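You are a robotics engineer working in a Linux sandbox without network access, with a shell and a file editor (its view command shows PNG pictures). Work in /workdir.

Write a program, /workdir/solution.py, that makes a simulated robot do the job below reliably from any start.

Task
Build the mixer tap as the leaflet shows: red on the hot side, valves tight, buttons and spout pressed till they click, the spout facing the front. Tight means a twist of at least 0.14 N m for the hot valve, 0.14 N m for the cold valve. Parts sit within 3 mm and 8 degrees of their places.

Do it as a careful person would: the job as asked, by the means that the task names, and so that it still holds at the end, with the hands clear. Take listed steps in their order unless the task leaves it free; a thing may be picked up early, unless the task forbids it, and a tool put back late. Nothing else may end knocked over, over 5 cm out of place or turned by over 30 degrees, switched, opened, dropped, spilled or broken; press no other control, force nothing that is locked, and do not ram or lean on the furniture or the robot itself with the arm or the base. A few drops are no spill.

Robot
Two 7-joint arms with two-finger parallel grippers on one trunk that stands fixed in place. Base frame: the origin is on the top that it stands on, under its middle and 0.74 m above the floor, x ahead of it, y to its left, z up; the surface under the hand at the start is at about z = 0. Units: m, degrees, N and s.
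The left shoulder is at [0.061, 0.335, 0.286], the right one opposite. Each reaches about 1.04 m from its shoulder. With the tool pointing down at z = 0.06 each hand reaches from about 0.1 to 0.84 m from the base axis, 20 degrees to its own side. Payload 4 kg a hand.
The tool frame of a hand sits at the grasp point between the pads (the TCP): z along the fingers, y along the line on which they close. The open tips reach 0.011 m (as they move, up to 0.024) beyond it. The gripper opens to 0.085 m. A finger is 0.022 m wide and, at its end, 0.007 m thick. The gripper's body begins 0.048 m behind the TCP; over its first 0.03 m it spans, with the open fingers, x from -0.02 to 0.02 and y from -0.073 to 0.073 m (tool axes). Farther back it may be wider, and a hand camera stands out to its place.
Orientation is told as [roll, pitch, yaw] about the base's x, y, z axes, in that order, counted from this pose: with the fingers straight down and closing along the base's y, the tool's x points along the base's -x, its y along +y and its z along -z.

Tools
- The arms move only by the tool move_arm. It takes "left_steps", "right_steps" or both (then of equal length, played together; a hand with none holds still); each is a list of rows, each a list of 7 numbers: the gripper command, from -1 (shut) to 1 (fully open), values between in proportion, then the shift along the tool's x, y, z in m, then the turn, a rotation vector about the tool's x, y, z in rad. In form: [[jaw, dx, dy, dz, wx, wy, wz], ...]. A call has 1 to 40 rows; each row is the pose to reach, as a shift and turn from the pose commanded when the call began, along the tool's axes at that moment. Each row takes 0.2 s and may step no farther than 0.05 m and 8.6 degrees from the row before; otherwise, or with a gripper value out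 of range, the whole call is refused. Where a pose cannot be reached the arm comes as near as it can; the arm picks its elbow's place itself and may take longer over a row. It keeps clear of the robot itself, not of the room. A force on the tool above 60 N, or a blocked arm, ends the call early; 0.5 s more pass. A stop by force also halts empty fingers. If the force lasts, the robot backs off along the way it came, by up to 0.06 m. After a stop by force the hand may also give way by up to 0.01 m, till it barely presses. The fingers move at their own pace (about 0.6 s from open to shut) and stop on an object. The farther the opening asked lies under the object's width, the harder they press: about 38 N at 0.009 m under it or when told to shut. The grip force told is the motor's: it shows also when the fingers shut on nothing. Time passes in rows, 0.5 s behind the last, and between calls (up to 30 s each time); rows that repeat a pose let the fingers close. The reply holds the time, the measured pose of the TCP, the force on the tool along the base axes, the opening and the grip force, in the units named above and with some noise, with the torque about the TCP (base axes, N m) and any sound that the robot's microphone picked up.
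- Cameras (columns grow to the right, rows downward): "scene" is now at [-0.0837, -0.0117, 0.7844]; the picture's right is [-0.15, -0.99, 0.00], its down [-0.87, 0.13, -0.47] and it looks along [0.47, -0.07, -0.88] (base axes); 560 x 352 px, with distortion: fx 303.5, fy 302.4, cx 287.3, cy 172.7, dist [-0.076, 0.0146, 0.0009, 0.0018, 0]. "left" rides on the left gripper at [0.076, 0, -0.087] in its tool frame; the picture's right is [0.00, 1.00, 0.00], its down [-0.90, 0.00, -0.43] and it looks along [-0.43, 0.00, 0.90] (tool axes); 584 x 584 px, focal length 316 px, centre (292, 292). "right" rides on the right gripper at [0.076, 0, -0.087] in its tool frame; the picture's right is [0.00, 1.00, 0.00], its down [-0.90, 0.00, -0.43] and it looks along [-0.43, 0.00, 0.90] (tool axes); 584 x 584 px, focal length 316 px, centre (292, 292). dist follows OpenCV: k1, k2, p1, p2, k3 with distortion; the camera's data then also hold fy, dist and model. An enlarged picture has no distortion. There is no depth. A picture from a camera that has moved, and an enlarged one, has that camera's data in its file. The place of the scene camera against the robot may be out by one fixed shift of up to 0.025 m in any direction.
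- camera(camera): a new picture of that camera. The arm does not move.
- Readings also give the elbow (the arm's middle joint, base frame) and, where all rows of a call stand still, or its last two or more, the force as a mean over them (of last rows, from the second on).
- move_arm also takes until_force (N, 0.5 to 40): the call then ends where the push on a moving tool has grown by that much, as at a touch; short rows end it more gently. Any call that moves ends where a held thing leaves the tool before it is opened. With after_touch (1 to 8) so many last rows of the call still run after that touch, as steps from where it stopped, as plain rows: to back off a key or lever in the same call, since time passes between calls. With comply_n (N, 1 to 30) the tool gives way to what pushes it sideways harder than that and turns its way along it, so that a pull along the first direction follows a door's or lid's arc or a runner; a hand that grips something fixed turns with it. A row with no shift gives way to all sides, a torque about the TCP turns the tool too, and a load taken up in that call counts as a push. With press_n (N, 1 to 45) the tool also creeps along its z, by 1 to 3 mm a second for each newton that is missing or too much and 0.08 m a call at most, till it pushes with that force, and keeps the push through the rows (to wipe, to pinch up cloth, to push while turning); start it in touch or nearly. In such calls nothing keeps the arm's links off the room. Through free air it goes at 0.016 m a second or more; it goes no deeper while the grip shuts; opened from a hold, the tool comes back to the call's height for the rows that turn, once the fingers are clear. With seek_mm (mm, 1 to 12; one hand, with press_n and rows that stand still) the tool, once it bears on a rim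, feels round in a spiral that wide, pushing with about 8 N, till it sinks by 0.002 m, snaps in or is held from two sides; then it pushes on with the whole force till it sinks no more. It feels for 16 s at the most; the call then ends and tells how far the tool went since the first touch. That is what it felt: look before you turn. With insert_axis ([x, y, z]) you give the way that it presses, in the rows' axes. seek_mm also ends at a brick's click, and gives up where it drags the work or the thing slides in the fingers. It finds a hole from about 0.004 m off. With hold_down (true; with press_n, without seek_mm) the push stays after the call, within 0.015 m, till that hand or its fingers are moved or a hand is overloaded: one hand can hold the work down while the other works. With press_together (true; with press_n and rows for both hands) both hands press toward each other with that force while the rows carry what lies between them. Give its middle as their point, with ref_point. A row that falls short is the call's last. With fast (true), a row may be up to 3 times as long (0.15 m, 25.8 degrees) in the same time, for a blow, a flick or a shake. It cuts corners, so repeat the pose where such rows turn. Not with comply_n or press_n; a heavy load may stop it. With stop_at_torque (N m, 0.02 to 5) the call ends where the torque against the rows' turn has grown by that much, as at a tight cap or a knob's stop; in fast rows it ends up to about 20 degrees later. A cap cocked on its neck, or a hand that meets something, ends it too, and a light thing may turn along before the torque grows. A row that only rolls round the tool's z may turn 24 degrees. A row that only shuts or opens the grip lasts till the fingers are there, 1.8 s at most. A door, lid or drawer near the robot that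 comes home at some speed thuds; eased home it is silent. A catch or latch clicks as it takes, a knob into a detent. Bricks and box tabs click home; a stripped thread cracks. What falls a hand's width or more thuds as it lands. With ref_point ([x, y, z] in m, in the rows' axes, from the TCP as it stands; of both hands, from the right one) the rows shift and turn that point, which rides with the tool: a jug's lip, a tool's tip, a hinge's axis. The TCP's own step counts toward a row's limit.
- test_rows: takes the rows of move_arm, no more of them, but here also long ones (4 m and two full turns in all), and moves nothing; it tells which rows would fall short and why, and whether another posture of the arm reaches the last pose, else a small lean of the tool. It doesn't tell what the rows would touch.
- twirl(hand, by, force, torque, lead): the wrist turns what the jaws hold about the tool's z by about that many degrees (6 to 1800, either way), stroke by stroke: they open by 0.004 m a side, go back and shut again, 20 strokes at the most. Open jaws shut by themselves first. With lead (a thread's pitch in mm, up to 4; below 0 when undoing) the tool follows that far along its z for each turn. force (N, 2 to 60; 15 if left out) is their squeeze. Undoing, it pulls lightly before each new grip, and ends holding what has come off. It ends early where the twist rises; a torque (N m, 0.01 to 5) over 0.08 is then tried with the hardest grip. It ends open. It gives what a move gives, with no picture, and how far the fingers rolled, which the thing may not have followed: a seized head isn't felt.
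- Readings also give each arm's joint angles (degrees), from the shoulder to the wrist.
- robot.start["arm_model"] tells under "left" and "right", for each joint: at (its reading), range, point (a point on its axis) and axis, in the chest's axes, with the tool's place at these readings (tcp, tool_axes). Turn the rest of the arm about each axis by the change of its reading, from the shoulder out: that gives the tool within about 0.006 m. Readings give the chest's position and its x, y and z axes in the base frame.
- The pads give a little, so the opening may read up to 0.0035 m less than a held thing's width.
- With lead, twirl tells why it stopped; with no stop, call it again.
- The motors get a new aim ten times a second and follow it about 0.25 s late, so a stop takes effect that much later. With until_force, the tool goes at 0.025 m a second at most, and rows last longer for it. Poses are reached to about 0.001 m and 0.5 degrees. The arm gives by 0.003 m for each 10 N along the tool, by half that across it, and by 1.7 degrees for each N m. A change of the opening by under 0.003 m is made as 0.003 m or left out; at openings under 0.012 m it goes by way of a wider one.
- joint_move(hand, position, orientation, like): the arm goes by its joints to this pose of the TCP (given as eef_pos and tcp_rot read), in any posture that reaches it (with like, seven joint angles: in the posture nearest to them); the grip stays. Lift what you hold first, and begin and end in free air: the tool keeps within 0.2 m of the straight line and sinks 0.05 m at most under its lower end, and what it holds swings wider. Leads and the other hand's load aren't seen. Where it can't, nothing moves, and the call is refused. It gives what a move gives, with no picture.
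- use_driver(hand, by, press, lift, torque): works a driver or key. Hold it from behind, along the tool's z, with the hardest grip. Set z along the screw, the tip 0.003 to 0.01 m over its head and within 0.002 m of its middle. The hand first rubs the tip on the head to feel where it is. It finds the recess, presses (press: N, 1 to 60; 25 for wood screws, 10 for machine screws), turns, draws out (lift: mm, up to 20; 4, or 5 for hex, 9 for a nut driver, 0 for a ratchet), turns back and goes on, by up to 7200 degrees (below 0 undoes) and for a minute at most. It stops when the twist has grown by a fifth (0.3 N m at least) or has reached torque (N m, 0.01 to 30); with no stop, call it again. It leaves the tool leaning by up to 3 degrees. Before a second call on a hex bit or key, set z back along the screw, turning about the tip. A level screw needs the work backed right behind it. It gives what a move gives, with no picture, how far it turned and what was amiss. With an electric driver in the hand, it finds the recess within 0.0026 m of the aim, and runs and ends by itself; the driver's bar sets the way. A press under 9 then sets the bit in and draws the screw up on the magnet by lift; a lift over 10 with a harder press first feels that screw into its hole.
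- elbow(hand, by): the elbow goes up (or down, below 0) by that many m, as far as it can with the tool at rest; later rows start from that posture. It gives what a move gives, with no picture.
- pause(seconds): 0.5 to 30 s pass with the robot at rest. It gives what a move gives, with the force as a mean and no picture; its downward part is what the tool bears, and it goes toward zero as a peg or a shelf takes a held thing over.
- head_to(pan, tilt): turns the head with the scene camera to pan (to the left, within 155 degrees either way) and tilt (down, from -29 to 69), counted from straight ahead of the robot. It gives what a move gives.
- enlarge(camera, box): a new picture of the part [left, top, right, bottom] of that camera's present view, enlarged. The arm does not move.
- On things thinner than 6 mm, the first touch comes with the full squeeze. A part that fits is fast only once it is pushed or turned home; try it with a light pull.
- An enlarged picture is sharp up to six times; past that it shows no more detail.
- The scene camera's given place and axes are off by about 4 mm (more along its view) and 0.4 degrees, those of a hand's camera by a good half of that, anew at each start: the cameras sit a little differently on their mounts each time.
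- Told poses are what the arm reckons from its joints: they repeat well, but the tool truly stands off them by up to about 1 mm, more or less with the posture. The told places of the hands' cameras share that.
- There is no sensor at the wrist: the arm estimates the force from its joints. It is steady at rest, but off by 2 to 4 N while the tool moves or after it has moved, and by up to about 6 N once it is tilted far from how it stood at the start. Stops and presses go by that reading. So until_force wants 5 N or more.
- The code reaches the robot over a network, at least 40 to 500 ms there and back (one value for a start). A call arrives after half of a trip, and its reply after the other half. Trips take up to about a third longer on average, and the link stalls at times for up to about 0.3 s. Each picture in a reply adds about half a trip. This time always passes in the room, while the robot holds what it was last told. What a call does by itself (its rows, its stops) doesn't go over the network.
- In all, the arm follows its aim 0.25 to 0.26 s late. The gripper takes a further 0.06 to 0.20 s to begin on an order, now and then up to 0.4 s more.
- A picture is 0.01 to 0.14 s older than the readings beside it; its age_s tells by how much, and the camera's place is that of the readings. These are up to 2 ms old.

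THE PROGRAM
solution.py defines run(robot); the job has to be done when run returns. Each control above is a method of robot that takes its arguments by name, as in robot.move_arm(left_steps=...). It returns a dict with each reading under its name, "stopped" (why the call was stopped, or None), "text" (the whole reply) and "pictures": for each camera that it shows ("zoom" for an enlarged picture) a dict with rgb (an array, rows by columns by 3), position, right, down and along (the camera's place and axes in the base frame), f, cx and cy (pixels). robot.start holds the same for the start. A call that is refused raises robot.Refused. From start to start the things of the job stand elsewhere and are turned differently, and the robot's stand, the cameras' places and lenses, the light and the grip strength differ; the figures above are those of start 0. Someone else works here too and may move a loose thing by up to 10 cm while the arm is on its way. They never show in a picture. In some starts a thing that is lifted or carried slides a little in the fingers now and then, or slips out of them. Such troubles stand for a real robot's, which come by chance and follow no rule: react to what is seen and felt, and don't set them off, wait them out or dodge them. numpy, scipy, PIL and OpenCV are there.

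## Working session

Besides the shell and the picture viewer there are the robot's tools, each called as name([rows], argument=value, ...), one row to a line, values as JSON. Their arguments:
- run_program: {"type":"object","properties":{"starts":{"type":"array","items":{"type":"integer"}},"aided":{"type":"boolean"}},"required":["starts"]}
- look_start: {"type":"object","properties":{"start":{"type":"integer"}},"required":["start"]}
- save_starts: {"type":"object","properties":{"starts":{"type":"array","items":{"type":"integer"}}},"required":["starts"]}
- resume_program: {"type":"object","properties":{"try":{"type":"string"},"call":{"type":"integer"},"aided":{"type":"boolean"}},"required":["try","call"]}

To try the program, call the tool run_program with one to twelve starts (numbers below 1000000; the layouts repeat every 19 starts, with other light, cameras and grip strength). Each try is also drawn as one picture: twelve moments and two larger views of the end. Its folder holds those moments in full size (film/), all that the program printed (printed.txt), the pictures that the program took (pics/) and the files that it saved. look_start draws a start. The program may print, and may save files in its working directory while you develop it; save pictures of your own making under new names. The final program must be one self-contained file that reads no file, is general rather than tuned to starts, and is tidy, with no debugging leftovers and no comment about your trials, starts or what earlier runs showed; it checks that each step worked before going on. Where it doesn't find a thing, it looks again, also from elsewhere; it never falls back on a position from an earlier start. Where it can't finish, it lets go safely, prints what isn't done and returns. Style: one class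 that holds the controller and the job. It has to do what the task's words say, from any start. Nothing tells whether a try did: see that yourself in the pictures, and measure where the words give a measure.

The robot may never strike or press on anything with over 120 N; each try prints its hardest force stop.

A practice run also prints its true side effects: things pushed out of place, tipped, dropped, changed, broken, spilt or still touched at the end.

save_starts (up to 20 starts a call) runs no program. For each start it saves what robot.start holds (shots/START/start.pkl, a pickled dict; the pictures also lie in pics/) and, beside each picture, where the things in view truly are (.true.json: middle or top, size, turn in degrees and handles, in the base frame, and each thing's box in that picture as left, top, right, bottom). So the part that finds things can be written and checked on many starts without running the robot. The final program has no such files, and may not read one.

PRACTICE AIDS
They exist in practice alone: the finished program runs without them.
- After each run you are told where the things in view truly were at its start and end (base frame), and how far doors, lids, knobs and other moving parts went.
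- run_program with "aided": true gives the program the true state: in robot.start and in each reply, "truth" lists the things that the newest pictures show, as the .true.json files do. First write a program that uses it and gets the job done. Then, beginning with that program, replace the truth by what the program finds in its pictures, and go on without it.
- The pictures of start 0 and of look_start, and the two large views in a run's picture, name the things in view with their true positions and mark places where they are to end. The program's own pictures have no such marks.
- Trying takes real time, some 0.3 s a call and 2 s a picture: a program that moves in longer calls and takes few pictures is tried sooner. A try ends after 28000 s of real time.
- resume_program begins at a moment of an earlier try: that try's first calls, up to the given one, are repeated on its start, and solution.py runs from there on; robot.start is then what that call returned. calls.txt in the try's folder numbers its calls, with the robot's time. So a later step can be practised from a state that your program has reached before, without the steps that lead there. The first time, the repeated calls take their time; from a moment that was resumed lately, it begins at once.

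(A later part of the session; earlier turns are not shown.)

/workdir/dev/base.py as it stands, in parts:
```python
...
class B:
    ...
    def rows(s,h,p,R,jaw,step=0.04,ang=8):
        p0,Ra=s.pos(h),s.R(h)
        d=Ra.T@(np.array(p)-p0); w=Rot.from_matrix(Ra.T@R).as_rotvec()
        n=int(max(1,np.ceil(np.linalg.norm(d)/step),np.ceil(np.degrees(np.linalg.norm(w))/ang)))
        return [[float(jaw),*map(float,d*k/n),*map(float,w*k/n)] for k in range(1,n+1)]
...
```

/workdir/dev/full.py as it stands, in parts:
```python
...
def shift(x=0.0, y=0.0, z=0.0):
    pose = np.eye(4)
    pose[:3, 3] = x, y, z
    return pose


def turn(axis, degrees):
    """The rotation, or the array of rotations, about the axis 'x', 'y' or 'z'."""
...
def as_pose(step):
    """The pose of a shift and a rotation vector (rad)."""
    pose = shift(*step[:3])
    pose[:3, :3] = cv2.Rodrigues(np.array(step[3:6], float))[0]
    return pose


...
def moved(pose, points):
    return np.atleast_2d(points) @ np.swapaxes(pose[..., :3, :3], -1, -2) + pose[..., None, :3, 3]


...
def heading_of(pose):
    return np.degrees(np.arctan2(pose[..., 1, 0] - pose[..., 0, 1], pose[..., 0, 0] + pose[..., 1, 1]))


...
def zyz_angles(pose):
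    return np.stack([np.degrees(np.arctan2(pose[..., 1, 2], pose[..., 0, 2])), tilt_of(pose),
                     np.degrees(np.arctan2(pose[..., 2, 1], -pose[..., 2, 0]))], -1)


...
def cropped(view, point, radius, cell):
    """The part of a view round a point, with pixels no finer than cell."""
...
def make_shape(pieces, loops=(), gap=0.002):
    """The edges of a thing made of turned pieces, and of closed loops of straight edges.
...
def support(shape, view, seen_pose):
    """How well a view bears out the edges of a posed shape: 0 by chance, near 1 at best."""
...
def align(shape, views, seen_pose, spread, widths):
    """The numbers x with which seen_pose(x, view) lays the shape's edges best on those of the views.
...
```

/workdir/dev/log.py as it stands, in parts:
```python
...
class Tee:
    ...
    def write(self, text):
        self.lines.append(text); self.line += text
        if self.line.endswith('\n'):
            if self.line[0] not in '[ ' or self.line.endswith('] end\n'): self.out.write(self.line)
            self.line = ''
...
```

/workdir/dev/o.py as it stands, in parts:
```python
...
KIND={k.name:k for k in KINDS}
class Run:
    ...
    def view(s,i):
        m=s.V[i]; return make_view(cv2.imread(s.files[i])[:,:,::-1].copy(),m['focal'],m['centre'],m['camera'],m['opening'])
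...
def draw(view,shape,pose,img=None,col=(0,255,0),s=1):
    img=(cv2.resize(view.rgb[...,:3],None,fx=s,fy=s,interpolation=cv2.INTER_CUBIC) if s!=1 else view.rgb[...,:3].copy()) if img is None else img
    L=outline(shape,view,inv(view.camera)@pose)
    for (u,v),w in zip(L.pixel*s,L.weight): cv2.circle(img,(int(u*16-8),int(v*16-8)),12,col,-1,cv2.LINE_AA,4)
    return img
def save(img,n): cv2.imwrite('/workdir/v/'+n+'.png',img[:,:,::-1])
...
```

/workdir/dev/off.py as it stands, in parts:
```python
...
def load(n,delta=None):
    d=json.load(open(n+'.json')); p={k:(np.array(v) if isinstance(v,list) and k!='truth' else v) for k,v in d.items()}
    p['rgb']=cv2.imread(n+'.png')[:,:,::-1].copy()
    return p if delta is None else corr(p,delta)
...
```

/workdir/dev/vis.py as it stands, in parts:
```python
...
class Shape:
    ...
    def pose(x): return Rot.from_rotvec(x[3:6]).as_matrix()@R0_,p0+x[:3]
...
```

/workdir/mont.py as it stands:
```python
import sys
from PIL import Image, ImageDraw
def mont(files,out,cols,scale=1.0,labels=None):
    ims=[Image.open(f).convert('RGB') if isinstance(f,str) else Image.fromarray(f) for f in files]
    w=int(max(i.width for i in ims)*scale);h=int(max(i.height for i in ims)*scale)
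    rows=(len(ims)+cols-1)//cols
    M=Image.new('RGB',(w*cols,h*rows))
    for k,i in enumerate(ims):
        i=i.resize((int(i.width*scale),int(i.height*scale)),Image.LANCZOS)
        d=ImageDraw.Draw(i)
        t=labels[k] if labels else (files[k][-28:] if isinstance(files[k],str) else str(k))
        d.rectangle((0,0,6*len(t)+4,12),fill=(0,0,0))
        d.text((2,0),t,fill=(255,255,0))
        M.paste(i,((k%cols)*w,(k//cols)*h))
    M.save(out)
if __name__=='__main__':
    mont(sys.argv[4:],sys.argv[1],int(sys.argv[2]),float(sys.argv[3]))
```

View /workdir/v/a.png

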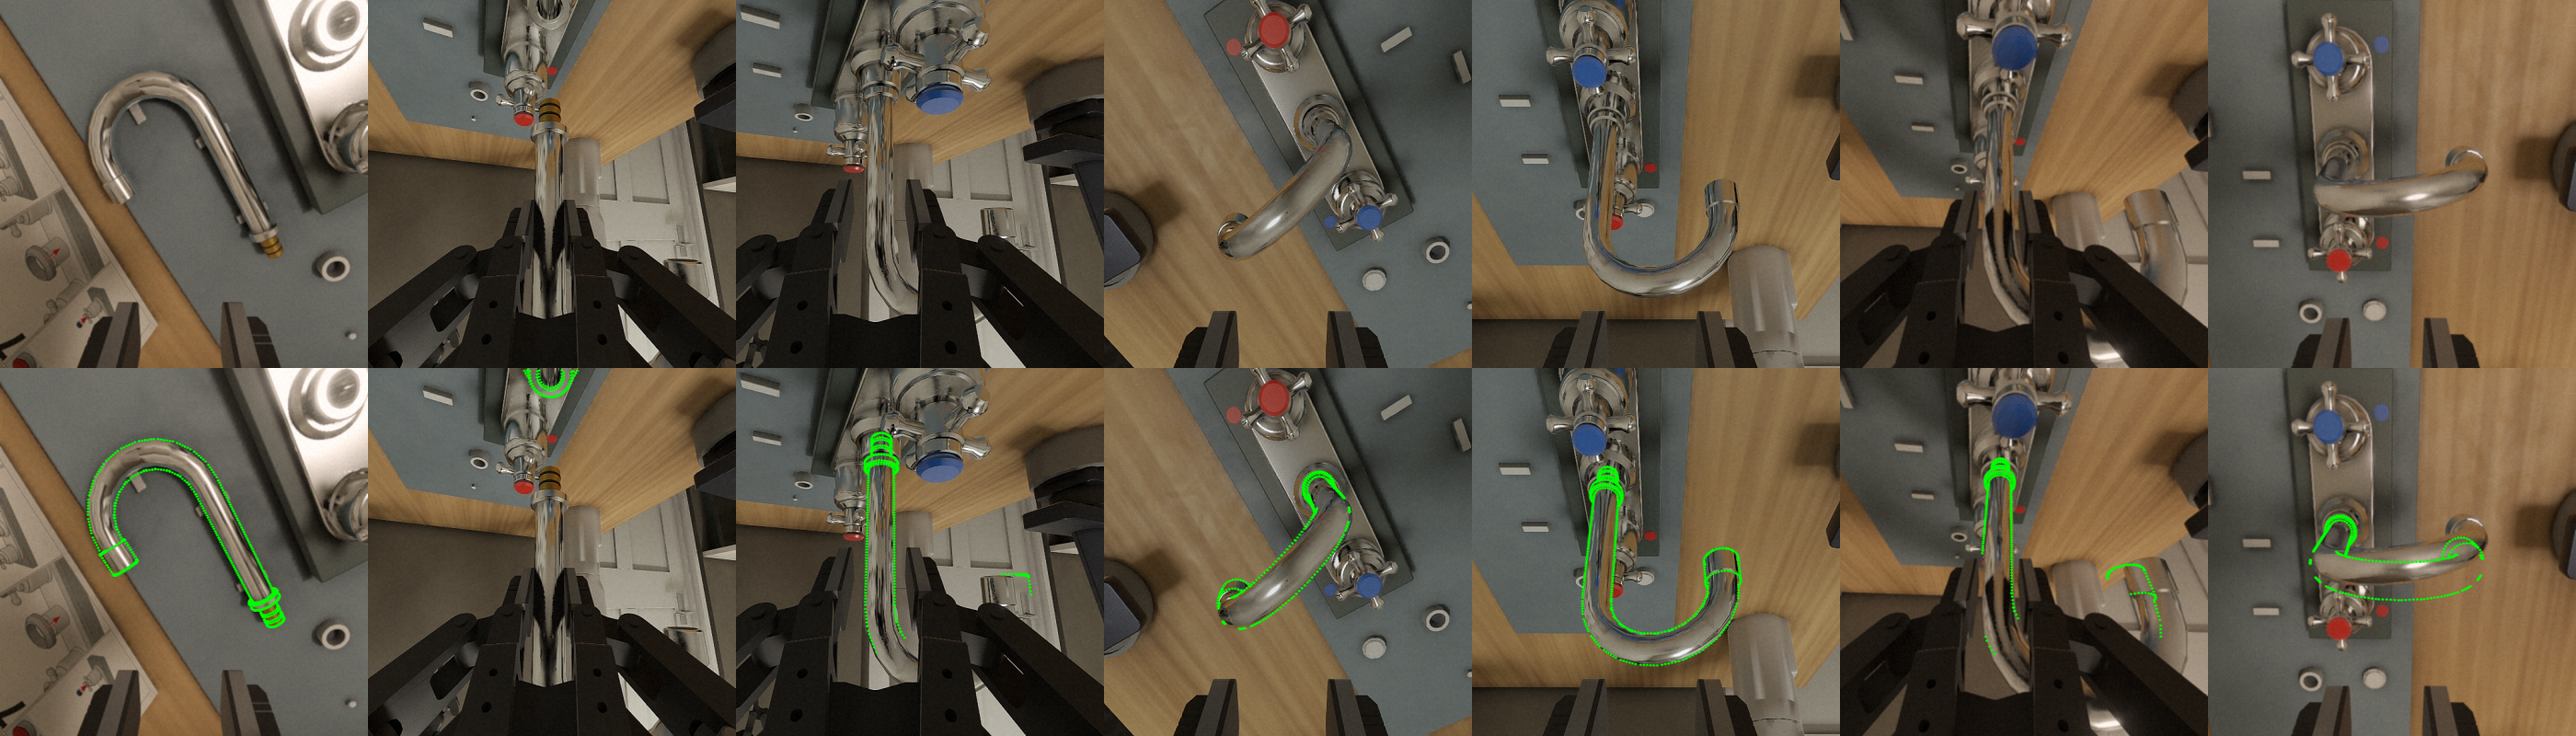

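```bash
cd /workdir; sed -n 418,427p runs/013_start16/calls.txt | tr '\n' ';'; echo; sed -n 444,458p runs/013_start16/calls.txt | tr '\n' ';'; cat > solution.py <<'E'
import numpy as np
from scipy.spatial.transform import Rotation as R
def run(robot):
    H='right'; J=lambda mm: 2*mm/85-1
    st={'r':robot.start}
    def mv(rows,**k):
        r=st['r']=robot.move_arm(**{H+'_steps':[list(map(float,r)) for r in rows]},**k)
        h=[l for l in r['text'].splitlines() if l.startswith('heard')]
        if h or r['stopped']: print('   ',h,r['stopped'])
        return r
    def T():
        r=st['r']; t=np.eye(4); t[:3,3]=r[H+'_eef_pos']; t[:3,:3]=R.from_euler('xyz',r[H+'_tcp_rot'],degrees=True).as_matrix()@np.diag([-1,1,-1]); return t
    def tr():
        t=[t for t in robot.camera(camera=H)['truth'] if t['name']=='spout'][0]; b=st['r']
        return t['centre'],t['yaw'],t['tilt'],b[H+'_moment'],b[H+'_ft_force'],b[H+'_tcp_rot']
    def sw(a):
        A=np.eye(4); A[:3,3]=.265,-.0105,0; ax=np.linalg.inv(T())@A; rows=[]
        for b in np.r_[np.linspace(0,a,4)[1:],a]:
            Z=np.eye(4); Z[:3,:3]=R.from_euler('z',b,degrees=True).as_matrix(); M=ax@Z@np.linalg.inv(ax)
            rows.append([-1,*M[:3,3],*R.from_matrix(M[:3,:3]).as_rotvec()])
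        mv(rows); print('sw',a,tr())
    print(tr())
    for a in (-6,-6,6,6): sw(a)
    mv([[-1,0,0,0,0,0,0]]*10,press_n=20,insert_axis=(-T()[2,:3]).tolist()); print('pressed',tr())
    for a in (-6,-6,6,6,6): sw(a)
    mv([[J(30),0,0,0,0,0,0]]); print('open',tr())
E
```

```text
418 854.7 s enlarge;419 856.3 s move_arm;420 860.4 s move_arm;421 860.5 s enlarge;422 861.9 s move_arm;423 862.9 s move_arm;424 865.8 s move_arm;425 868.4 s move_arm;426 870.5 s move_arm;427 872.1 s move_arm;
444 908.0 s joint_move;445 909.5 s joint_move;446 909.7 s enlarge;447 913.0 s move_arm;448 914.5 s move_arm;449 915.8 s move_arm;450 917.0 s move_arm;451 918.4 s move_arm;452 919.5 s move_arm;453 921.1 s move_arm;454 921.2 s enlarge;455 924.1 s joint_move;456 925.9 s joint_move;457 927.0 s pause;458 927.1 s enlarge;
```

resume_program(try="013_start16", call=424, aided=true)

```text
start 16: the program ran to its end; ended at 885 s after 23 calls; force stops 0; side effects: none; picture: runs/016_start16/film.png
truly, at the start (base frame, m): fibre washer middle [0.24, 0.175, 0.023], turned -90.0 degrees; valve cover middle [0.512, 0.307, 0.023], turned -96.0 degrees; cross handle middle [0.312, 0.292, 0.021], turned -45.0 degrees; fibre washer middle [0.24, -0.195, 0.023], turned -90.0 degrees; valve cover middle [0.142, -0.298, 0.023], turned -83.0 degrees; cross handle middle [0.325, -0.285, 0.021], turned -70.0 degrees; spout ring middle [0.352, -0.133, 0.019], turned 180.0 degrees; hot valve middle [0.315, 0.175, 0.046], turned -90.0 degrees; hot button middle [0.405, 0.25, 0.018], turned -90.0 degrees; cold valve middle [0.315, -0.195, 0.046], turned -90.0 degrees; cold button middle [0.405, -0.27, 0.018], turned -90.0 degrees; spout middle [0.4, 0.037, 0.03], turned 20.0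 degrees; tap body middle [0.265, -0.01, 0.045], turned -90.0 degrees; tap parts board middle [0.325, -0.01, 0.014], turned -90.0 degrees; tap leaflet middle [0.585, -0.058, 0.133], turned -93.0 degrees
truly, at the end (base frame, m): fibre washer middle [0.265, 0.066, 0.068], turned -120.0 degrees; valve cover middle [0.266, 0.067, 0.072], turned 128.0 degrees; cross handle middle [0.265, 0.066, 0.104], turned -90.0 degrees; fibre washer middle [0.265, -0.086, 0.068], turned -60.0 degrees; valve cover middle [0.265, -0.087, 0.072], turned -67.0 degrees; cross handle middle [0.265, -0.087, 0.104], turned 0.0 degrees; spout ring middle [0.265, -0.01, 0.055], turned -151.0 degrees; hot valve middle [0.265, 0.066, 0.088], turned -90.0 degrees; hot button middle [0.265, 0.066, 0.12], turned -120.0 degrees; cold valve middle [0.265, -0.086, 0.088], turned -90.0 degrees; cold button middle [0.265, -0.086, 0.12], turned -45.0 degrees; spout middle [0.201, 0.022, 0.072], turned 147.0 degrees; tap body middle [0.265, -0.01, 0.045], turned -90.0 degrees; tap parts board middle [0.325, -0.01, 0.014], turned -90.0 degrees; tap leaflet middle [0.585, -0.058, 0.133], turned -93.0 degrees
([0.225, -0.024, 0.173], -76.0, 1, [-0.08, 0.21, 0.08], [0.2, 2.1, -0.9], [-0.2, -49.8, 111.6])
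sw -6 ([0.223, -0.02, 0.173], -82.0, 1, [-0.1, 0.12, -0.04], [-0.8, 1.0, 0.3], [-0.2, -50.0, 105.5])
sw -6 ([0.223, -0.015, 0.173], -88.0, 1, [-0.33, 0.01, -0.1], [-1.8, 1.8, 0.0], [-0.4, -49.8, 99.5])
sw 6 ([0.223, -0.019, 0.173], -83.0, 1, [-0.17, 0.26, -0.09], [-2.0, 3.3, -0.7], [-0.3, -50.3, 105.3])
sw 6 ([0.225, -0.024, 0.173], -77.0, 1, [0.06, 0.13, -0.19], [-1.2, 1.4, -1.6], [-0.6, -49.9, 111.7])
pressed ([0.224, -0.022, 0.172], -77.0, 2, [0.2, 0.17, -0.11], [-1.3, 2.8, 17.3], [-0.8, -50.5, 111.9])
sw -6 ([0.223, -0.017, 0.172], -82.0, 3, [-0.01, -0.06, -0.26], [-0.7, 3.3, 18.3], [-0.8, -50.7, 106.2])
sw -6 ([0.223, -0.013, 0.172], -88.0, 3, [-0.21, -0.01, -0.01], [-0.3, 4.3, 17.4], [-1.1, -50.8, 100.2])
sw 6 ([0.223, -0.015, 0.172], -86.0, 2, [-0.16, 0.06, -0.16], [-0.8, 3.0, 15.4], [-0.6, -50.5, 105.9])
sw 6 ([0.223, -0.019, 0.172], -81.0, 2, [0.02, 0.03, -0.21], [-0.6, 2.4, 15.3], [-0.4, -50.7, 111.6])
sw 6 ([0.224, -0.024, 0.172], -74.0, 2, [0.03, 0.08, -0.16], [-1.6, 1.5, 14.6], [-0.3, -50.7, 117.6])
open ([0.235, 0.01, 0.061], -141.0, 101, [-0.25, 0.15, -0.07], [-1.1, 1.1, -0.3], [-0.4, -50.5, 117.8])
```

```bash
cd /workdir; python3 - <<'E'
s=open('solution.py').read()
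s=s.replace("    print(tr())\n","""    print(robot.start['clock'],robot.start['stopped'],tr())
    d=-T()[2,:3]
    mv([[-1,*(d*0.003*k),0,0,0] for k in range(1,9)],until_force=7); print(tr())
    if tr()[0][2]>0.156:
        mv([[-1,0,0,0,0,0,0]]*5,press_n=10,seek_mm=4,insert_axis=d.tolist()); print(tr())
        mv([[-1,*(d*0.003*k),0,0,0] for k in range(1,9)],until_force=7); print(tr())
""").replace("print('open',tr())","print('open',tr())\n    mv([[-1,0,0,0,0,0,0]]); print('shut',tr())\n    for a in (-6,-6,-6): sw(a)\n    mv([[J(30),0,0,0,0,0,0]]); print('open',tr())")
open('solution.py','w').write(s)
E
```

```text
(no output)
```

resume_program(try="013_start16", call=424, aided=true)

```text
start 16: the program ran to its end; ended at 913 s after 40 calls; force stops 0; side effects: none; picture: runs/017_start16/film.png
truly, at the start (base frame, m): fibre washer middle [0.24, 0.175, 0.023], turned -90.0 degrees; valve cover middle [0.512, 0.307, 0.023], turned -96.0 degrees; cross handle middle [0.312, 0.292, 0.021], turned -45.0 degrees; fibre washer middle [0.24, -0.195, 0.023], turned -90.0 degrees; valve cover middle [0.142, -0.298, 0.023], turned -83.0 degrees; cross handle middle [0.325, -0.285, 0.021], turned -70.0 degrees; spout ring middle [0.352, -0.133, 0.019], turned 180.0 degrees; hot valve middle [0.315, 0.175, 0.046], turned -90.0 degrees; hot button middle [0.405, 0.25, 0.018], turned -90.0 degrees; cold valve middle [0.315, -0.195, 0.046], turned -90.0 degrees; cold button middle [0.405, -0.27, 0.018], turned -90.0 degrees; spout middle [0.4, 0.037, 0.03], turned 20.0 degrees; tap body middle [0.265, -0.01, 0.045], turned -90.0 degrees; tap parts board middle [0.325, -0.01, 0.014], turned -90.0 degrees; tap leaflet middle [0.585,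 -0.058, 0.133], turned -93.0 degrees
truly, at the end (base frame, m): valve cover middle [0.266, 0.066, 0.072], turned 125.0 degrees; cross handle middle [0.265, 0.067, 0.104], turned -92.0 degrees; valve cover middle [0.265, -0.087, 0.072], turned -67.0 degrees; cross handle middle [0.265, -0.087, 0.104], turned 0.0 degrees; spout ring middle [0.266, -0.01, 0.055], turned -151.0 degrees; hot button middle [0.265, 0.066, 0.12], turned -120.0 degrees; cold button middle [0.265, -0.086, 0.12], turned -45.0 degrees; spout middle [0.122, -0.033, 0.012], turned 91.0 degrees; tap body middle [0.265, -0.01, 0.045], turned -90.0 degrees; tap parts board middle [0.325, -0.01, 0.014], turned -90.0 degrees; tap leaflet middle [0.585, -0.058, 0.133], turned -93.0 degrees
d): the force on the tool changed by as much as was asked; the commanded pose now lies on the row's line, as far along as the tool got ([0.225, -0.024, 0.173], -76.0, 1, [-0.08, 0.21, 0.08], [0.2, 2.1, -0.9], [-0.2, -49.8, 111.6])
    [] stopped in row 3 (right hand): the force on the tool changed by as much as was asked; the commanded pose now lies on the row's line, as far along as the tool got
([0.225, -0.023, 0.173], -76.0, 2, [-0.13, 0.1, -0.08], [-1.1, 1.2, 0.5], [-0.2, -49.8, 111.6])
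([0.224, -0.02, 0.172], -80.0, 4, [-0.09, -0.02, 0.05], [0.5, 0.3, 6.3], [-0.1, -50.3, 111.0])
    [] stopped in row 3 (right hand): the force on the tool changed by as much as was asked; the commanded pose now lies on the row's line, as far along as the tool got
([0.224, -0.02, 0.172], -80.0, 5, [-0.43, -0.01, -0.17], [-1.1, 1.9, -1.0], [-0.8, -50.1, 112.2])
sw -6 ([0.223, -0.016, 0.172], -85.0, 5, [-0.26, 0.1, 0.01], [-0.6, 1.7, -2.7], [-0.7, -49.9, 106.4])
sw -6 ([0.223, -0.011, 0.172], -92.0, 5, [-0.35, -0.01, -0.16], [-1.4, 1.3, -1.1], [0.0, -50.1, 99.6])
sw 6 ([0.222, -0.016, 0.173], -85.0, 5, [-0.24, 0.05, 0.0], [-1.0, 0.9, -2.6], [-0.4, -50.0, 106.3])
sw 6 ([0.224, -0.02, 0.172], -80.0, 5, [-0.23, 0.05, -0.1], [-1.2, 0.6, -2.7], [-0.6, -50.0, 112.0])
pressed ([0.223, -0.018, 0.171], -80.0, 6, [0.06, 0.1, -0.05], [-0.3, 2.9, 15.9], [-0.7, -50.6, 112.5])
sw -6 ([0.222, -0.014, 0.171], -85.0, 6, [-0.03, -0.1, 0.03], [-1.4, 4.3, 17.5], [-1.1, -50.7, 107.0])
sw -6 ([0.223, -0.009, 0.171], -92.0, 5, [0.2, 0.14, -0.06], [-0.1, 3.2, 14.5], [-1.0, -50.7, 100.9])
sw 6 ([0.222, -0.013, 0.171], -87.0, 5, [-0.22, -0.1, -0.19], [-1.4, 2.9, 17.0], [-1.0, -50.7, 106.4])
sw 6 ([0.223, -0.017, 0.171], -81.0, 6, [-0.12, -0.01, -0.16], [-2.9, 1.6, 18.1], [-0.5, -50.6, 112.3])
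sw 6 ([0.223, -0.022, 0.172], -75.0, 6, [-0.03, 0.18, 0.02], [-1.4, 2.0, 16.5], [0.0, -50.4, 118.0])
open ([0.161, 0.07, 0.089], 35.0, 159, [-0.24, -0.01, -0.07], [-1.0, 1.4, -0.1], [-0.3, -50.4, 118.1])
shut ([0.122, -0.033, 0.012], 91.0, 92, [-0.23, -0.01, -0.08], [-1.0, 1.4, -0.1], [-0.3, -50.4, 118.1])
sw -6 ([0.122, -0.033, 0.012], 91.0, 92, [-0.13, 0.11, 0.05], [-0.5, 0.2, -0.1], [-0.2, -49.8, 112.0])
sw -6 ([0.122, -0.033, 0.012], 91.0, 92, [-0.23, 0.14, 0.04], [-1.0, 1.6, -0.3], [-0.1, -49.8, 106.1])
sw -6 ([0.122, -0.033, 0.012], 91.0, 92, [-0.32, 0.07, -0.14], [-0.8, 1.9, 0.2], [-0.3, -49.9, 100.0])
open ([0.122, -0.033, 0.012], 91.0, 92, [-0.32, 0.07, -0.14], [-0.8, 1.9, 0.2], [-0.3, -49.9, 100.0])
```

```bash
cd /workdir; cat dev/tune.py dev/tu_cover.py dev/tr.py; python3 - <<'E'
import json,glob
for s in (0,1,16):
    for t in json.load(open(glob.glob(f'/workdir/shots/{s}/pics/*scene.true.json')[0])) if 1 else []:
        if isinstance(t,dict) and t['name'] in('spout',): print(t)
E
ls runs/*/log.pkl
```

```text
exec(open('/workdir/dev/o.py').read())
ANCHOR={'washer':2,'valve':31.5,'cover':23.5,'handle':9,'button':6,'ring':7}
def data(name,runs,most=36):
    k=KIND[name]; D=[]; a=np.array([0,0,ANCHOR[name]/1000])
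    for n in runs:
        r=Run(n)
        for i,m in enumerate(r.V):
            if m.get('found',[0])[0]!=name or m['found'][2]<0.42: continue
            p=m['found'][1].copy(); T=[t for t in m['truth'] if name in t['name'].split()[-1]]
            if not T: continue
            t=min(T,key=lambda t:norm(moved(p,a)[0]-t['centre']))
            if norm(moved(p,a)[0]-t['centre'])>0.016 or abs(tilt_of(p)-t['tilt'])>8: continue
            O=[t['centre'] for t in true_things(r.start) if t['name']=='tap body'][0]
            p[:3,3]+=t['centre']-moved(p,a)[0]+np.r_[m['bench'][:2,3]-O[:2],m['bench'][2,3]]
            D.append((r,i,p,bool(m['held'])))
    D=[D[i] for i in np.unique(np.linspace(0,len(D)-1,most).astype(int))]
    out=[]
    for r,i,p,h in D:
        v=cropped(r.view(i),moved(p,a)[0],k.size+0.003,k.cell/3); v.rgb=v.rgb.copy(); out.append(Record(view=v,true=p,pose=p,held=h,tag=(r.d[-9:],i)))
    return out,a
def refit(shape,d,a,widths,sig=0.0004):
    pivot=shift(*moved(d.true,a)[0]); local=inv(pivot)@d.true; sp=inv(d.view.camera)@pivot; x0=getattr(d,'x',np.zeros(6))
    f=lambda x,v: sp@as_pose(x+x0*[1,1,1,1,1,1])@local
    ray=unit(pivot[:3,3]-d.view.camera[:3,3]); B=np.linalg.svd([ray])[2]
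    g=lambda x,v: f(np.r_[x[:3]@B,x[3:]],v)
    x=align(shape,[d.view],g,[1e-6,.002,.002,.05,.05,.05],widths)
    return support(shape,d.view,g(x,d.view)),x0+np.r_[x[:3]@B,x[3:]]
def total(shape,D,a,widths=(0.35,),keep=False):
    s=[]; num=den=0
    for d in D:
        v,x=refit(shape,d,a,widths); s.append(v)
        ray=unit(moved(d.true,a)[0]-d.view.camera[:3,3]); zp=d.true[:3,2]-(d.true[:3,2]@ray)*ray; num+=x[:3]@zp; den+=zp@zp
        if keep: d.x=x
    total.dz=1000*num/den
    return np.mean(s)
def mono(shape,D,a):
    e=[]
    for d in D:
        p=shift(*moved(d.true,a)[0])@as_pose(d.x)@shift(*-moved(d.true,a)[0])@d.true
        q,s=fit(shape,[d.view],p,[.02]*3+[.05]*3); ray=unit(moved(p,a)[0]-d.view.camera[:3,3]); e.append(1000*(moved(q,a)-moved(d.true,a))[0]@ray)
    e=np.array(e); h=np.array([d.held for d in D])
    return f'depth err held {e[h].mean():.2f}+-{e[h].std():.2f} free {e[~h].mean():.2f}+-{e[~h].std():.2f}'
def show(shape,D,a,idx):
    ims=[]
    for i in idx:
        d=D[i]; p=shift(*moved(d.true,a)[0])@as_pose(d.x)@shift(*-moved(d.true,a)[0])@d.true; c=d.view
        sc=400/max(c.rgb.shape[:2]); A=cv2.resize(c.rgb,None,fx=sc,fy=sc,interpolation=cv2.INTER_CUBIC); b=draw(c,shape,p,s=sc)
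        pad=lambda x:np.pad(x[:400,:400],((0,400-min(400,x.shape[0])),(0,400-min(400,x.shape[1])),(0,0)))
        ims.append(np.vstack([pad(A),pad(b)]))
    save(np.hstack(ims),'a')
def tune(name,runs,build,P,steps=(0.4,0.2,0.1),scale=None):
    D,a=data(name,runs); P=dict(P); print(len(D),'views')
    best=total(build(P),D,a,(1.2,0.7,0.35),True); print('start',round(best,3),mono(build(P),D,a))
    for st in steps:
        for g in range(2):
            total(build(P),D,a,(0.7,0.35),True); dz=total.dz
            P={k:round(v+dz,2) if k[0] in 'zH' else v for k,v in P.items()}
            for d in D: d.x=d.x*[0,0,0,1,1,1]
            cand=[{k:round(v*f if k[0]=='r' else (v-ANCHOR[name])*f+ANCHOR[name] if k[0] in 'zH' else v,2) for k,v in P.items()} for f in (0.98,0.99,0.995,1,1.005,1.01,1.02)]
            P=max(cand,key=lambda Q:total(build(Q),D,a,(1.2,0.7,0.35))); total(build(P),D,a,(1.2,0.7,0.35),True); best=total(build(P),D,a); print('  dz',round(dz,2),round(best,3),end='')
        for rep in range(2):
            ch=0
            for key in P:
                for sg in (1,-1):
                    got=False
                    while True:
                        Q={**P,key:round(P[key]+sg*st,2)}; s=total(build(Q),D,a)
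                        if s>best+0.0007: best,P,got=s,Q,True; ch+=1
                        else: break
                    if got: break
            total(build(P),D,a,(0.7,0.35),True); best=total(build(P),D,a)
            if not ch: break
        print(st,round(best,3),P,flush=True)
    total(build(P),D,a); print(mono(build(P),D,a),'dz',round(total.dz,2)); return P,D,a
exec(open('/workdir/dev/tune.py').read())
def build(P):
    g=Record(**P)
    return make_shape([([(20,0),(g.rf,0,.5),(g.rf,g.zf),(g.rb,g.zb),(g.r1,g.z1,0),(g.r2,g.z2,0),(g.r3,g.z3),(g.r5,g.z5),(g.r6,g.H),(g.rh,g.H),(g.rh,g.zh,0.5),(20,36,0)],HERE)])
R=['012_start8','012_start0','012_start16']
P0={'rf': 24.4, 'zf': 4.8, 'rb': 22.7, 'zb': 7.0, 'r1':23,'z1': 36.4, 'r2': 21.8, 'z2': 39.5, 'r3': 19.4, 'z3': 43.0, 'r5': 18.2, 'z5': 43.7, 'r6': 12.7, 'H': 48.1, 'rh': 5.4, 'zh': 45.4}
P,D,a=tune('cover',R,build,P0); show(build(P),D,a,[0,len(D)//2,len(D)-3,len(D)-1])
import json
def things(s):
    T={}
    for c in ('scene','left','right'):
        t=json.load(open(f'/workdir/shots/{s}/pics/000_{c}.true.json'))
        for x in (t if isinstance(t,list) else t['things']): T[(x['name'],tuple(x['centre']))]=x
    return list(T.values())
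runs/009_start0/log.pkl
runs/009_start1/log.pkl
runs/009_start10/log.pkl
runs/009_start16/log.pkl
runs/010_start13/log.pkl
runs/010_start14/log.pkl
runs/010_start15/log.pkl
runs/010_start17/log.pkl
runs/010_start2/log.pkl
runs/010_start3/log.pkl
runs/010_start4/log.pkl
runs/010_start7/log.pkl
runs/011_start8/log.pkl
runs/012_start0/log.pkl
runs/012_start16/log.pkl
runs/012_start8/log.pkl
runs/013_start0/log.pkl
runs/013_start16/log.pkl
runs/013_start8/log.pkl
```

```bash
cd /workdir; export OPENBLAS_NUM_THREADS=1; cat > /tmp/a.py <<'E'
exec(open('/workdir/dev/o.py').read())
k=KIND['spout']; print(k.shape.middle*1000, np.ptp(k.shape.hull,axis=0)*1000)
for s in (0,1,5): 
    T=true_things(s); O=[t for t in T if t['name']=='tap body'][0]; print([ (t,np.subtract(t['centre'],O['centre'])) for t in T if t['name']=='spout'])
for n in ('011_start8','012_start8','012_start0','012_start16','013_start8','013_start16'):
    r=Run(n)
    for i,m in enumerate(r.V):
        if m.get('found',[0])[0]=='spout' and m['found'][2]>0.29:
            p=inv(m['bench'])@m['found'][1]; t=[t for t in m['truth'] if t['name']=='spout']
            print(n,i,m['name'],bool(m['held']),round(m['found'][2],2),(1000*p[:3,3]).round(1),zyz_angles(p).round(1),t and (t[0]['centre'],t[0]['yaw'],t[0]['tilt'],t[0].get('size')))
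E
python3 /tmp/a.py
```

```text
[-43.15   0.    93.04] [110.54  25.69 185.29]
[({'name': 'spout', 'centre': [0.4, 0.037, 0.03], 'size': [0.027, 0.114, 0.19], 'yaw': 20.0, 'tilt': 90, 'foot_top_z': [0.016, 0.044], 'box': [464, 199, 584, 279]}, array([ 0.14,  0.05, -0.01]))]
[({'name': 'spout', 'centre': [0.4, 0.037, 0.03], 'size': [0.027, 0.114, 0.19], 'yaw': 20.0, 'tilt': 90, 'foot_top_z': [0.016, 0.044], 'box': [545, 159, 584, 248]}, array([ 0.14,  0.05, -0.01]))]
[({'name': 'spout', 'centre': [0.45, 0.087, 0.03], 'size': [0.027, 0.114, 0.19], 'yaw': 20.0, 'tilt': 90, 'foot_top_z': [0.016, 0.044], 'box': [503, 143, 584, 234]}, array([ 0.14,  0.05, -0.01]))]
013_start8 167 left False 0.58 [ 94.9 142.1  26.9] [-90.2  87.7 -95.3] ([0.452, 0.137, 0.027], 19.0, 88, [0.027, 0.114, 0.19])
013_start8 168 left False 0.48 [ 95.  142.2  25.8] [-90.2  88.1 -94.9] ([0.452, 0.137, 0.027], 19.0, 88, [0.027, 0.114, 0.19])
013_start8 172 left False 0.56 [ 4.5 -1.1 57.8] [ 161.8    2.6 -162.8] ([0.272, 0.091, 0.151], -91.0, 0, [0.027, 0.114, 0.19])
013_start16 82 left False 0.57 [ 92.  142.5  30.2] [-89.8  91.9 -82.3] ([0.4, 0.037, 0.03], 19.0, 90, [0.027, 0.114, 0.19])
013_start16 83 right False 0.49 [ 92.2 143.   29.1] [-89.4  93.9 -85.7] ([0.4, 0.037, 0.03], 19.0, 90, [0.027, 0.114, 0.19])
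013_start16 84 right False 0.45 [ 91.6 142.9  30.4] [-89.5  93.5 -85.6] ([0.4, 0.037, 0.03], 19.0, 90, [0.027, 0.114, 0.19])
013_start16 85 right True 0.43 [ -7.5  20.7 140.5] [-65.4   0.3  83.7] ([0.216, -0.002, 0.237], -78.0, 1, [0.027, 0.114, 0.19])
013_start16 86 right True 0.39 [-1.9  1.3 90.1] [-29.5   0.4  50.4] ([0.223, -0.023, 0.187], -76.0, 1, [0.027, 0.114, 0.19])
013_start16 88 right False 0.48 [ 0.8  6.4 54.4] [-104.2    2.1  118.5] ([0.223, -0.02, 0.151], -77.0, 0, [0.027, 0.114, 0.19])
013_start16 89 right False 0.46 [ 4.5 -2.  59.3] [ 159.2    1.9 -146.8] ([0.223, -0.02, 0.151], -77.0, 0, [0.027, 0.114, 0.19])
013_start16 90 right False 0.37 [ 0.1  0.2 57.6] [-177.2    0.  -170.1] ([0.223, -0.02, 0.151], -77.0, 0, [0.027, 0.114, 0.19])
013_start16 92 left False 0.35 [-3.7  8.8 54.4] [110.6   0.  -92.5] ([0.223, -0.02, 0.151], -77.0, 0, [0.027, 0.114, 0.19])
013_start16 93 left False 0.31 [-2.1 11.8 50.4] [-75.4   5.5  76.2] ([0.223, -0.02, 0.151], -77.0, 0, [0.027, 0.114, 0.19])
013_start16 94 left False 0.3 [ 0.7  3.  56.6] [-171.7    2.1  171.1] ([0.218, -0.017, 0.151], -82.0, 3, [0.027, 0.114, 0.19])
```

```bash
cd /workdir; export OPENBLAS_NUM_THREADS=1; cat > dev/tu_spout.py <<'E'
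exec(open('/workdir/dev/o.py').read())
def build(P):
    g=Record(**P)
    riser=[(0,0),(g.rs-1,0),(g.rs,1),(g.rs,g.a),(g.rs,g.b),(g.rs,g.c),(g.rs,g.d),(g.rs,g.c0,0.5),(g.rc-1,g.c0,0.5),(g.rc,g.c0+1),(g.rc,g.c1-1),(g.rc-1,g.c1),(g.rt,g.c1,0.5),(g.rt,g.H,0),(0,g.H)]
    outlet=[(0,0),(g.ro-1,0),(g.ro,1),(g.ro,g.o1-g.o0),(0,g.o1-g.o0)]
    bend=[(0,-6.5),(g.rt,-6.5,0),(g.rt,6.5,0),(0,6.5)]
    return make_shape([(riser,HERE),(outlet,shift(-2*g.R/1000,0,g.o0/1000))]+[(bend,shift(-g.R/1000,0,g.H/1000)@turn('y',-a)@shift((g.R-0.3)/1000)) for a in np.arange(7.5,180,15)])
P=dict(rs=8,a=5,b=7,c=12,d=14,c0=22,rc=13.2,c1=29,rt=10,H=132,R=44,ro=11.5,o0=110.5,o1=130.5)
G=[]
for n,idx,first in (('013_start16',(82,83,84),82),('013_start16',(87,88,89,90,91,92),90),('013_start8',(167,168),167),('013_start8',(172,),172)):
    r=Run(n); vs=[]
    for i in idx:
        v=r.view(i); v.camera=inv(r.V[i]['bench'])@v.camera; vs.append(v)
    G.append(Record(views=vs,pose=inv(r.V[first]['bench'])@r.V[first]['found'][1],stand=first in(90,172)))
for g in G:
    if g.stand: g.pose=shift(z=0.057)@turn('z',heading_of(g.pose))
def total(sh,widths=(0.7,0.35),keep=False):
    S=[]
    for g in G:
        piv=shift(*moved(g.pose,sh.middle)[0]); loc=inv(piv)@g.pose
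        n=len(g.views); ids={id(v):k for k,v in enumerate(g.views)}
        def f(x,v):
            k=ids[id(v)]; return shift(*x[6+2*k:8+2*k],0)@inv(v.camera)@piv@as_pose(x)@loc
        x=align(sh,g.views,f,([.0005,.0005,.002,.003,.003,.03] if g.stand else [.004]*3+[.03]*3)+[0.0003]*(2*n),widths)
        S+= [support(sh,v,f(x,v)) for v in g.views]
        if keep: g.pose=piv@as_pose(x)@loc
    total.S=np.round(S,2); return np.mean(S)
for _ in range(2): total(build(P),(3,2,1.2,0.7,0.35),True)
best=total(build(P)); print(best,total.S)
for st in (0.8,0.4,0.2):
    for rep in range(2):
        for key in P:
            for sg in (1,-1):
                got=False
                while True:
                    Q={**P,key:round(P[key]+sg*st,2)}; s=total(build(Q),(1.2,0.7,0.35)[st<0.5:])
                    if s>best+0.0005: best,P,got=s,Q,True
                    else: break
                if got: break
        total(build(P),(1.2,0.7,0.35),True); best=total(build(P)); print(st,round(best,3),total.S,P,flush=True)
for g in G: print(1000*g.pose[:3,3],zyz_angles(g.pose))
sh=build(P); ims=[]
for g,k in ((0,0),(0,1),(1,3),(2,0)):
    v=G[g].views[k]; v=cropped(v,moved(G[g].pose,sh.middle)[0],0.09,1e-5); sc=800/max(v.rgb.shape[:2]); b=draw(v,sh,G[g].pose,s=sc)
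    ims.append(np.pad(b[:800,:800],((0,800-min(800,b.shape[0])),(0,800-min(800,b.shape[1])),(0,0))))
save(np.vstack([np.hstack(ims[:2]),np.hstack(ims[2:])]),'a')
E
time timeout 570 python3 dev/tu_spout.py
```

```text
0.4067259084505837 [0.55 0.48 0.43 0.24 0.44 0.35 0.35 0.29 0.22 0.57 0.48 0.48]
0.8 0.479 [0.58 0.54 0.53 0.28 0.51 0.4  0.47 0.4  0.35 0.66 0.48 0.55] {'rs': 7.2, 'a': 5, 'b': 7, 'c': 12, 'd': 13.2, 'c0': 22, 'rc': 13.2, 'c1': 29.8, 'rt': 9.2, 'H': 133.6, 'R': 44, 'ro': 11.5, 'o0': 110.5, 'o1': 129.7}
0.8 0.482 [0.61 0.55 0.54 0.3  0.51 0.4  0.46 0.39 0.34 0.66 0.47 0.55] {'rs': 7.2, 'a': 5, 'b': 7, 'c': 12, 'd': 14.0, 'c0': 22, 'rc': 13.2, 'c1': 29.8, 'rt': 9.2, 'H': 133.6, 'R': 44, 'ro': 11.5, 'o0': 110.5, 'o1': 129.7}
0.4 0.485 [0.62 0.55 0.55 0.29 0.51 0.4  0.47 0.39 0.35 0.66 0.47 0.55] {'rs': 7.2, 'a': 5, 'b': 7, 'c': 12, 'd': 13.6, 'c0': 22, 'rc': 13.2, 'c1': 29.8, 'rt': 9.2, 'H': 133.6, 'R': 44, 'ro': 11.5, 'o0': 110.5, 'o1': 129.7}
0.4 0.489 [0.64 0.55 0.56 0.29 0.51 0.41 0.46 0.39 0.35 0.67 0.48 0.56] {'rs': 7.2, 'a': 5, 'b': 7, 'c': 12, 'd': 13.6, 'c0': 22, 'rc': 13.2, 'c1': 29.8, 'rt': 9.2, 'H': 133.6, 'R': 44, 'ro': 11.5, 'o0': 110.5, 'o1': 129.3}
0.2 0.49 [0.64 0.55 0.57 0.29 0.51 0.41 0.47 0.4  0.34 0.67 0.48 0.57] {'rs': 7.4, 'a': 5, 'b': 7, 'c': 12, 'd': 13.6, 'c0': 22, 'rc': 13.2, 'c1': 29.8, 'rt': 9.2, 'H': 133.6, 'R': 44, 'ro': 11.5, 'o0': 110.5, 'o1': 129.3}
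0.2 0.49 [0.64 0.55 0.56 0.29 0.51 0.41 0.47 0.4  0.34 0.67 0.48 0.57] {'rs': 7.4, 'a': 5, 'b': 7, 'c': 12, 'd': 13.6, 'c0': 22, 'rc': 13.2, 'c1': 29.8, 'rt': 9.2, 'H': 133.6, 'R': 44, 'ro': 11.5, 'o0': 110.5, 'o1': 129.3}
[ 92.04 142.3   29.71] [-89.76  90.26 -89.71]
[ 0.26  0.29 55.95] [ 158.8     0.34 -145.91]
[ 94.81 142.19  26.88] [-90.33  88.41 -94.62]
[ 0.34  1.49 54.69] [ 136.81    0.68 -136.51]
real	0m55.735s
user	0m54.331s
sys	0m1.360s
```

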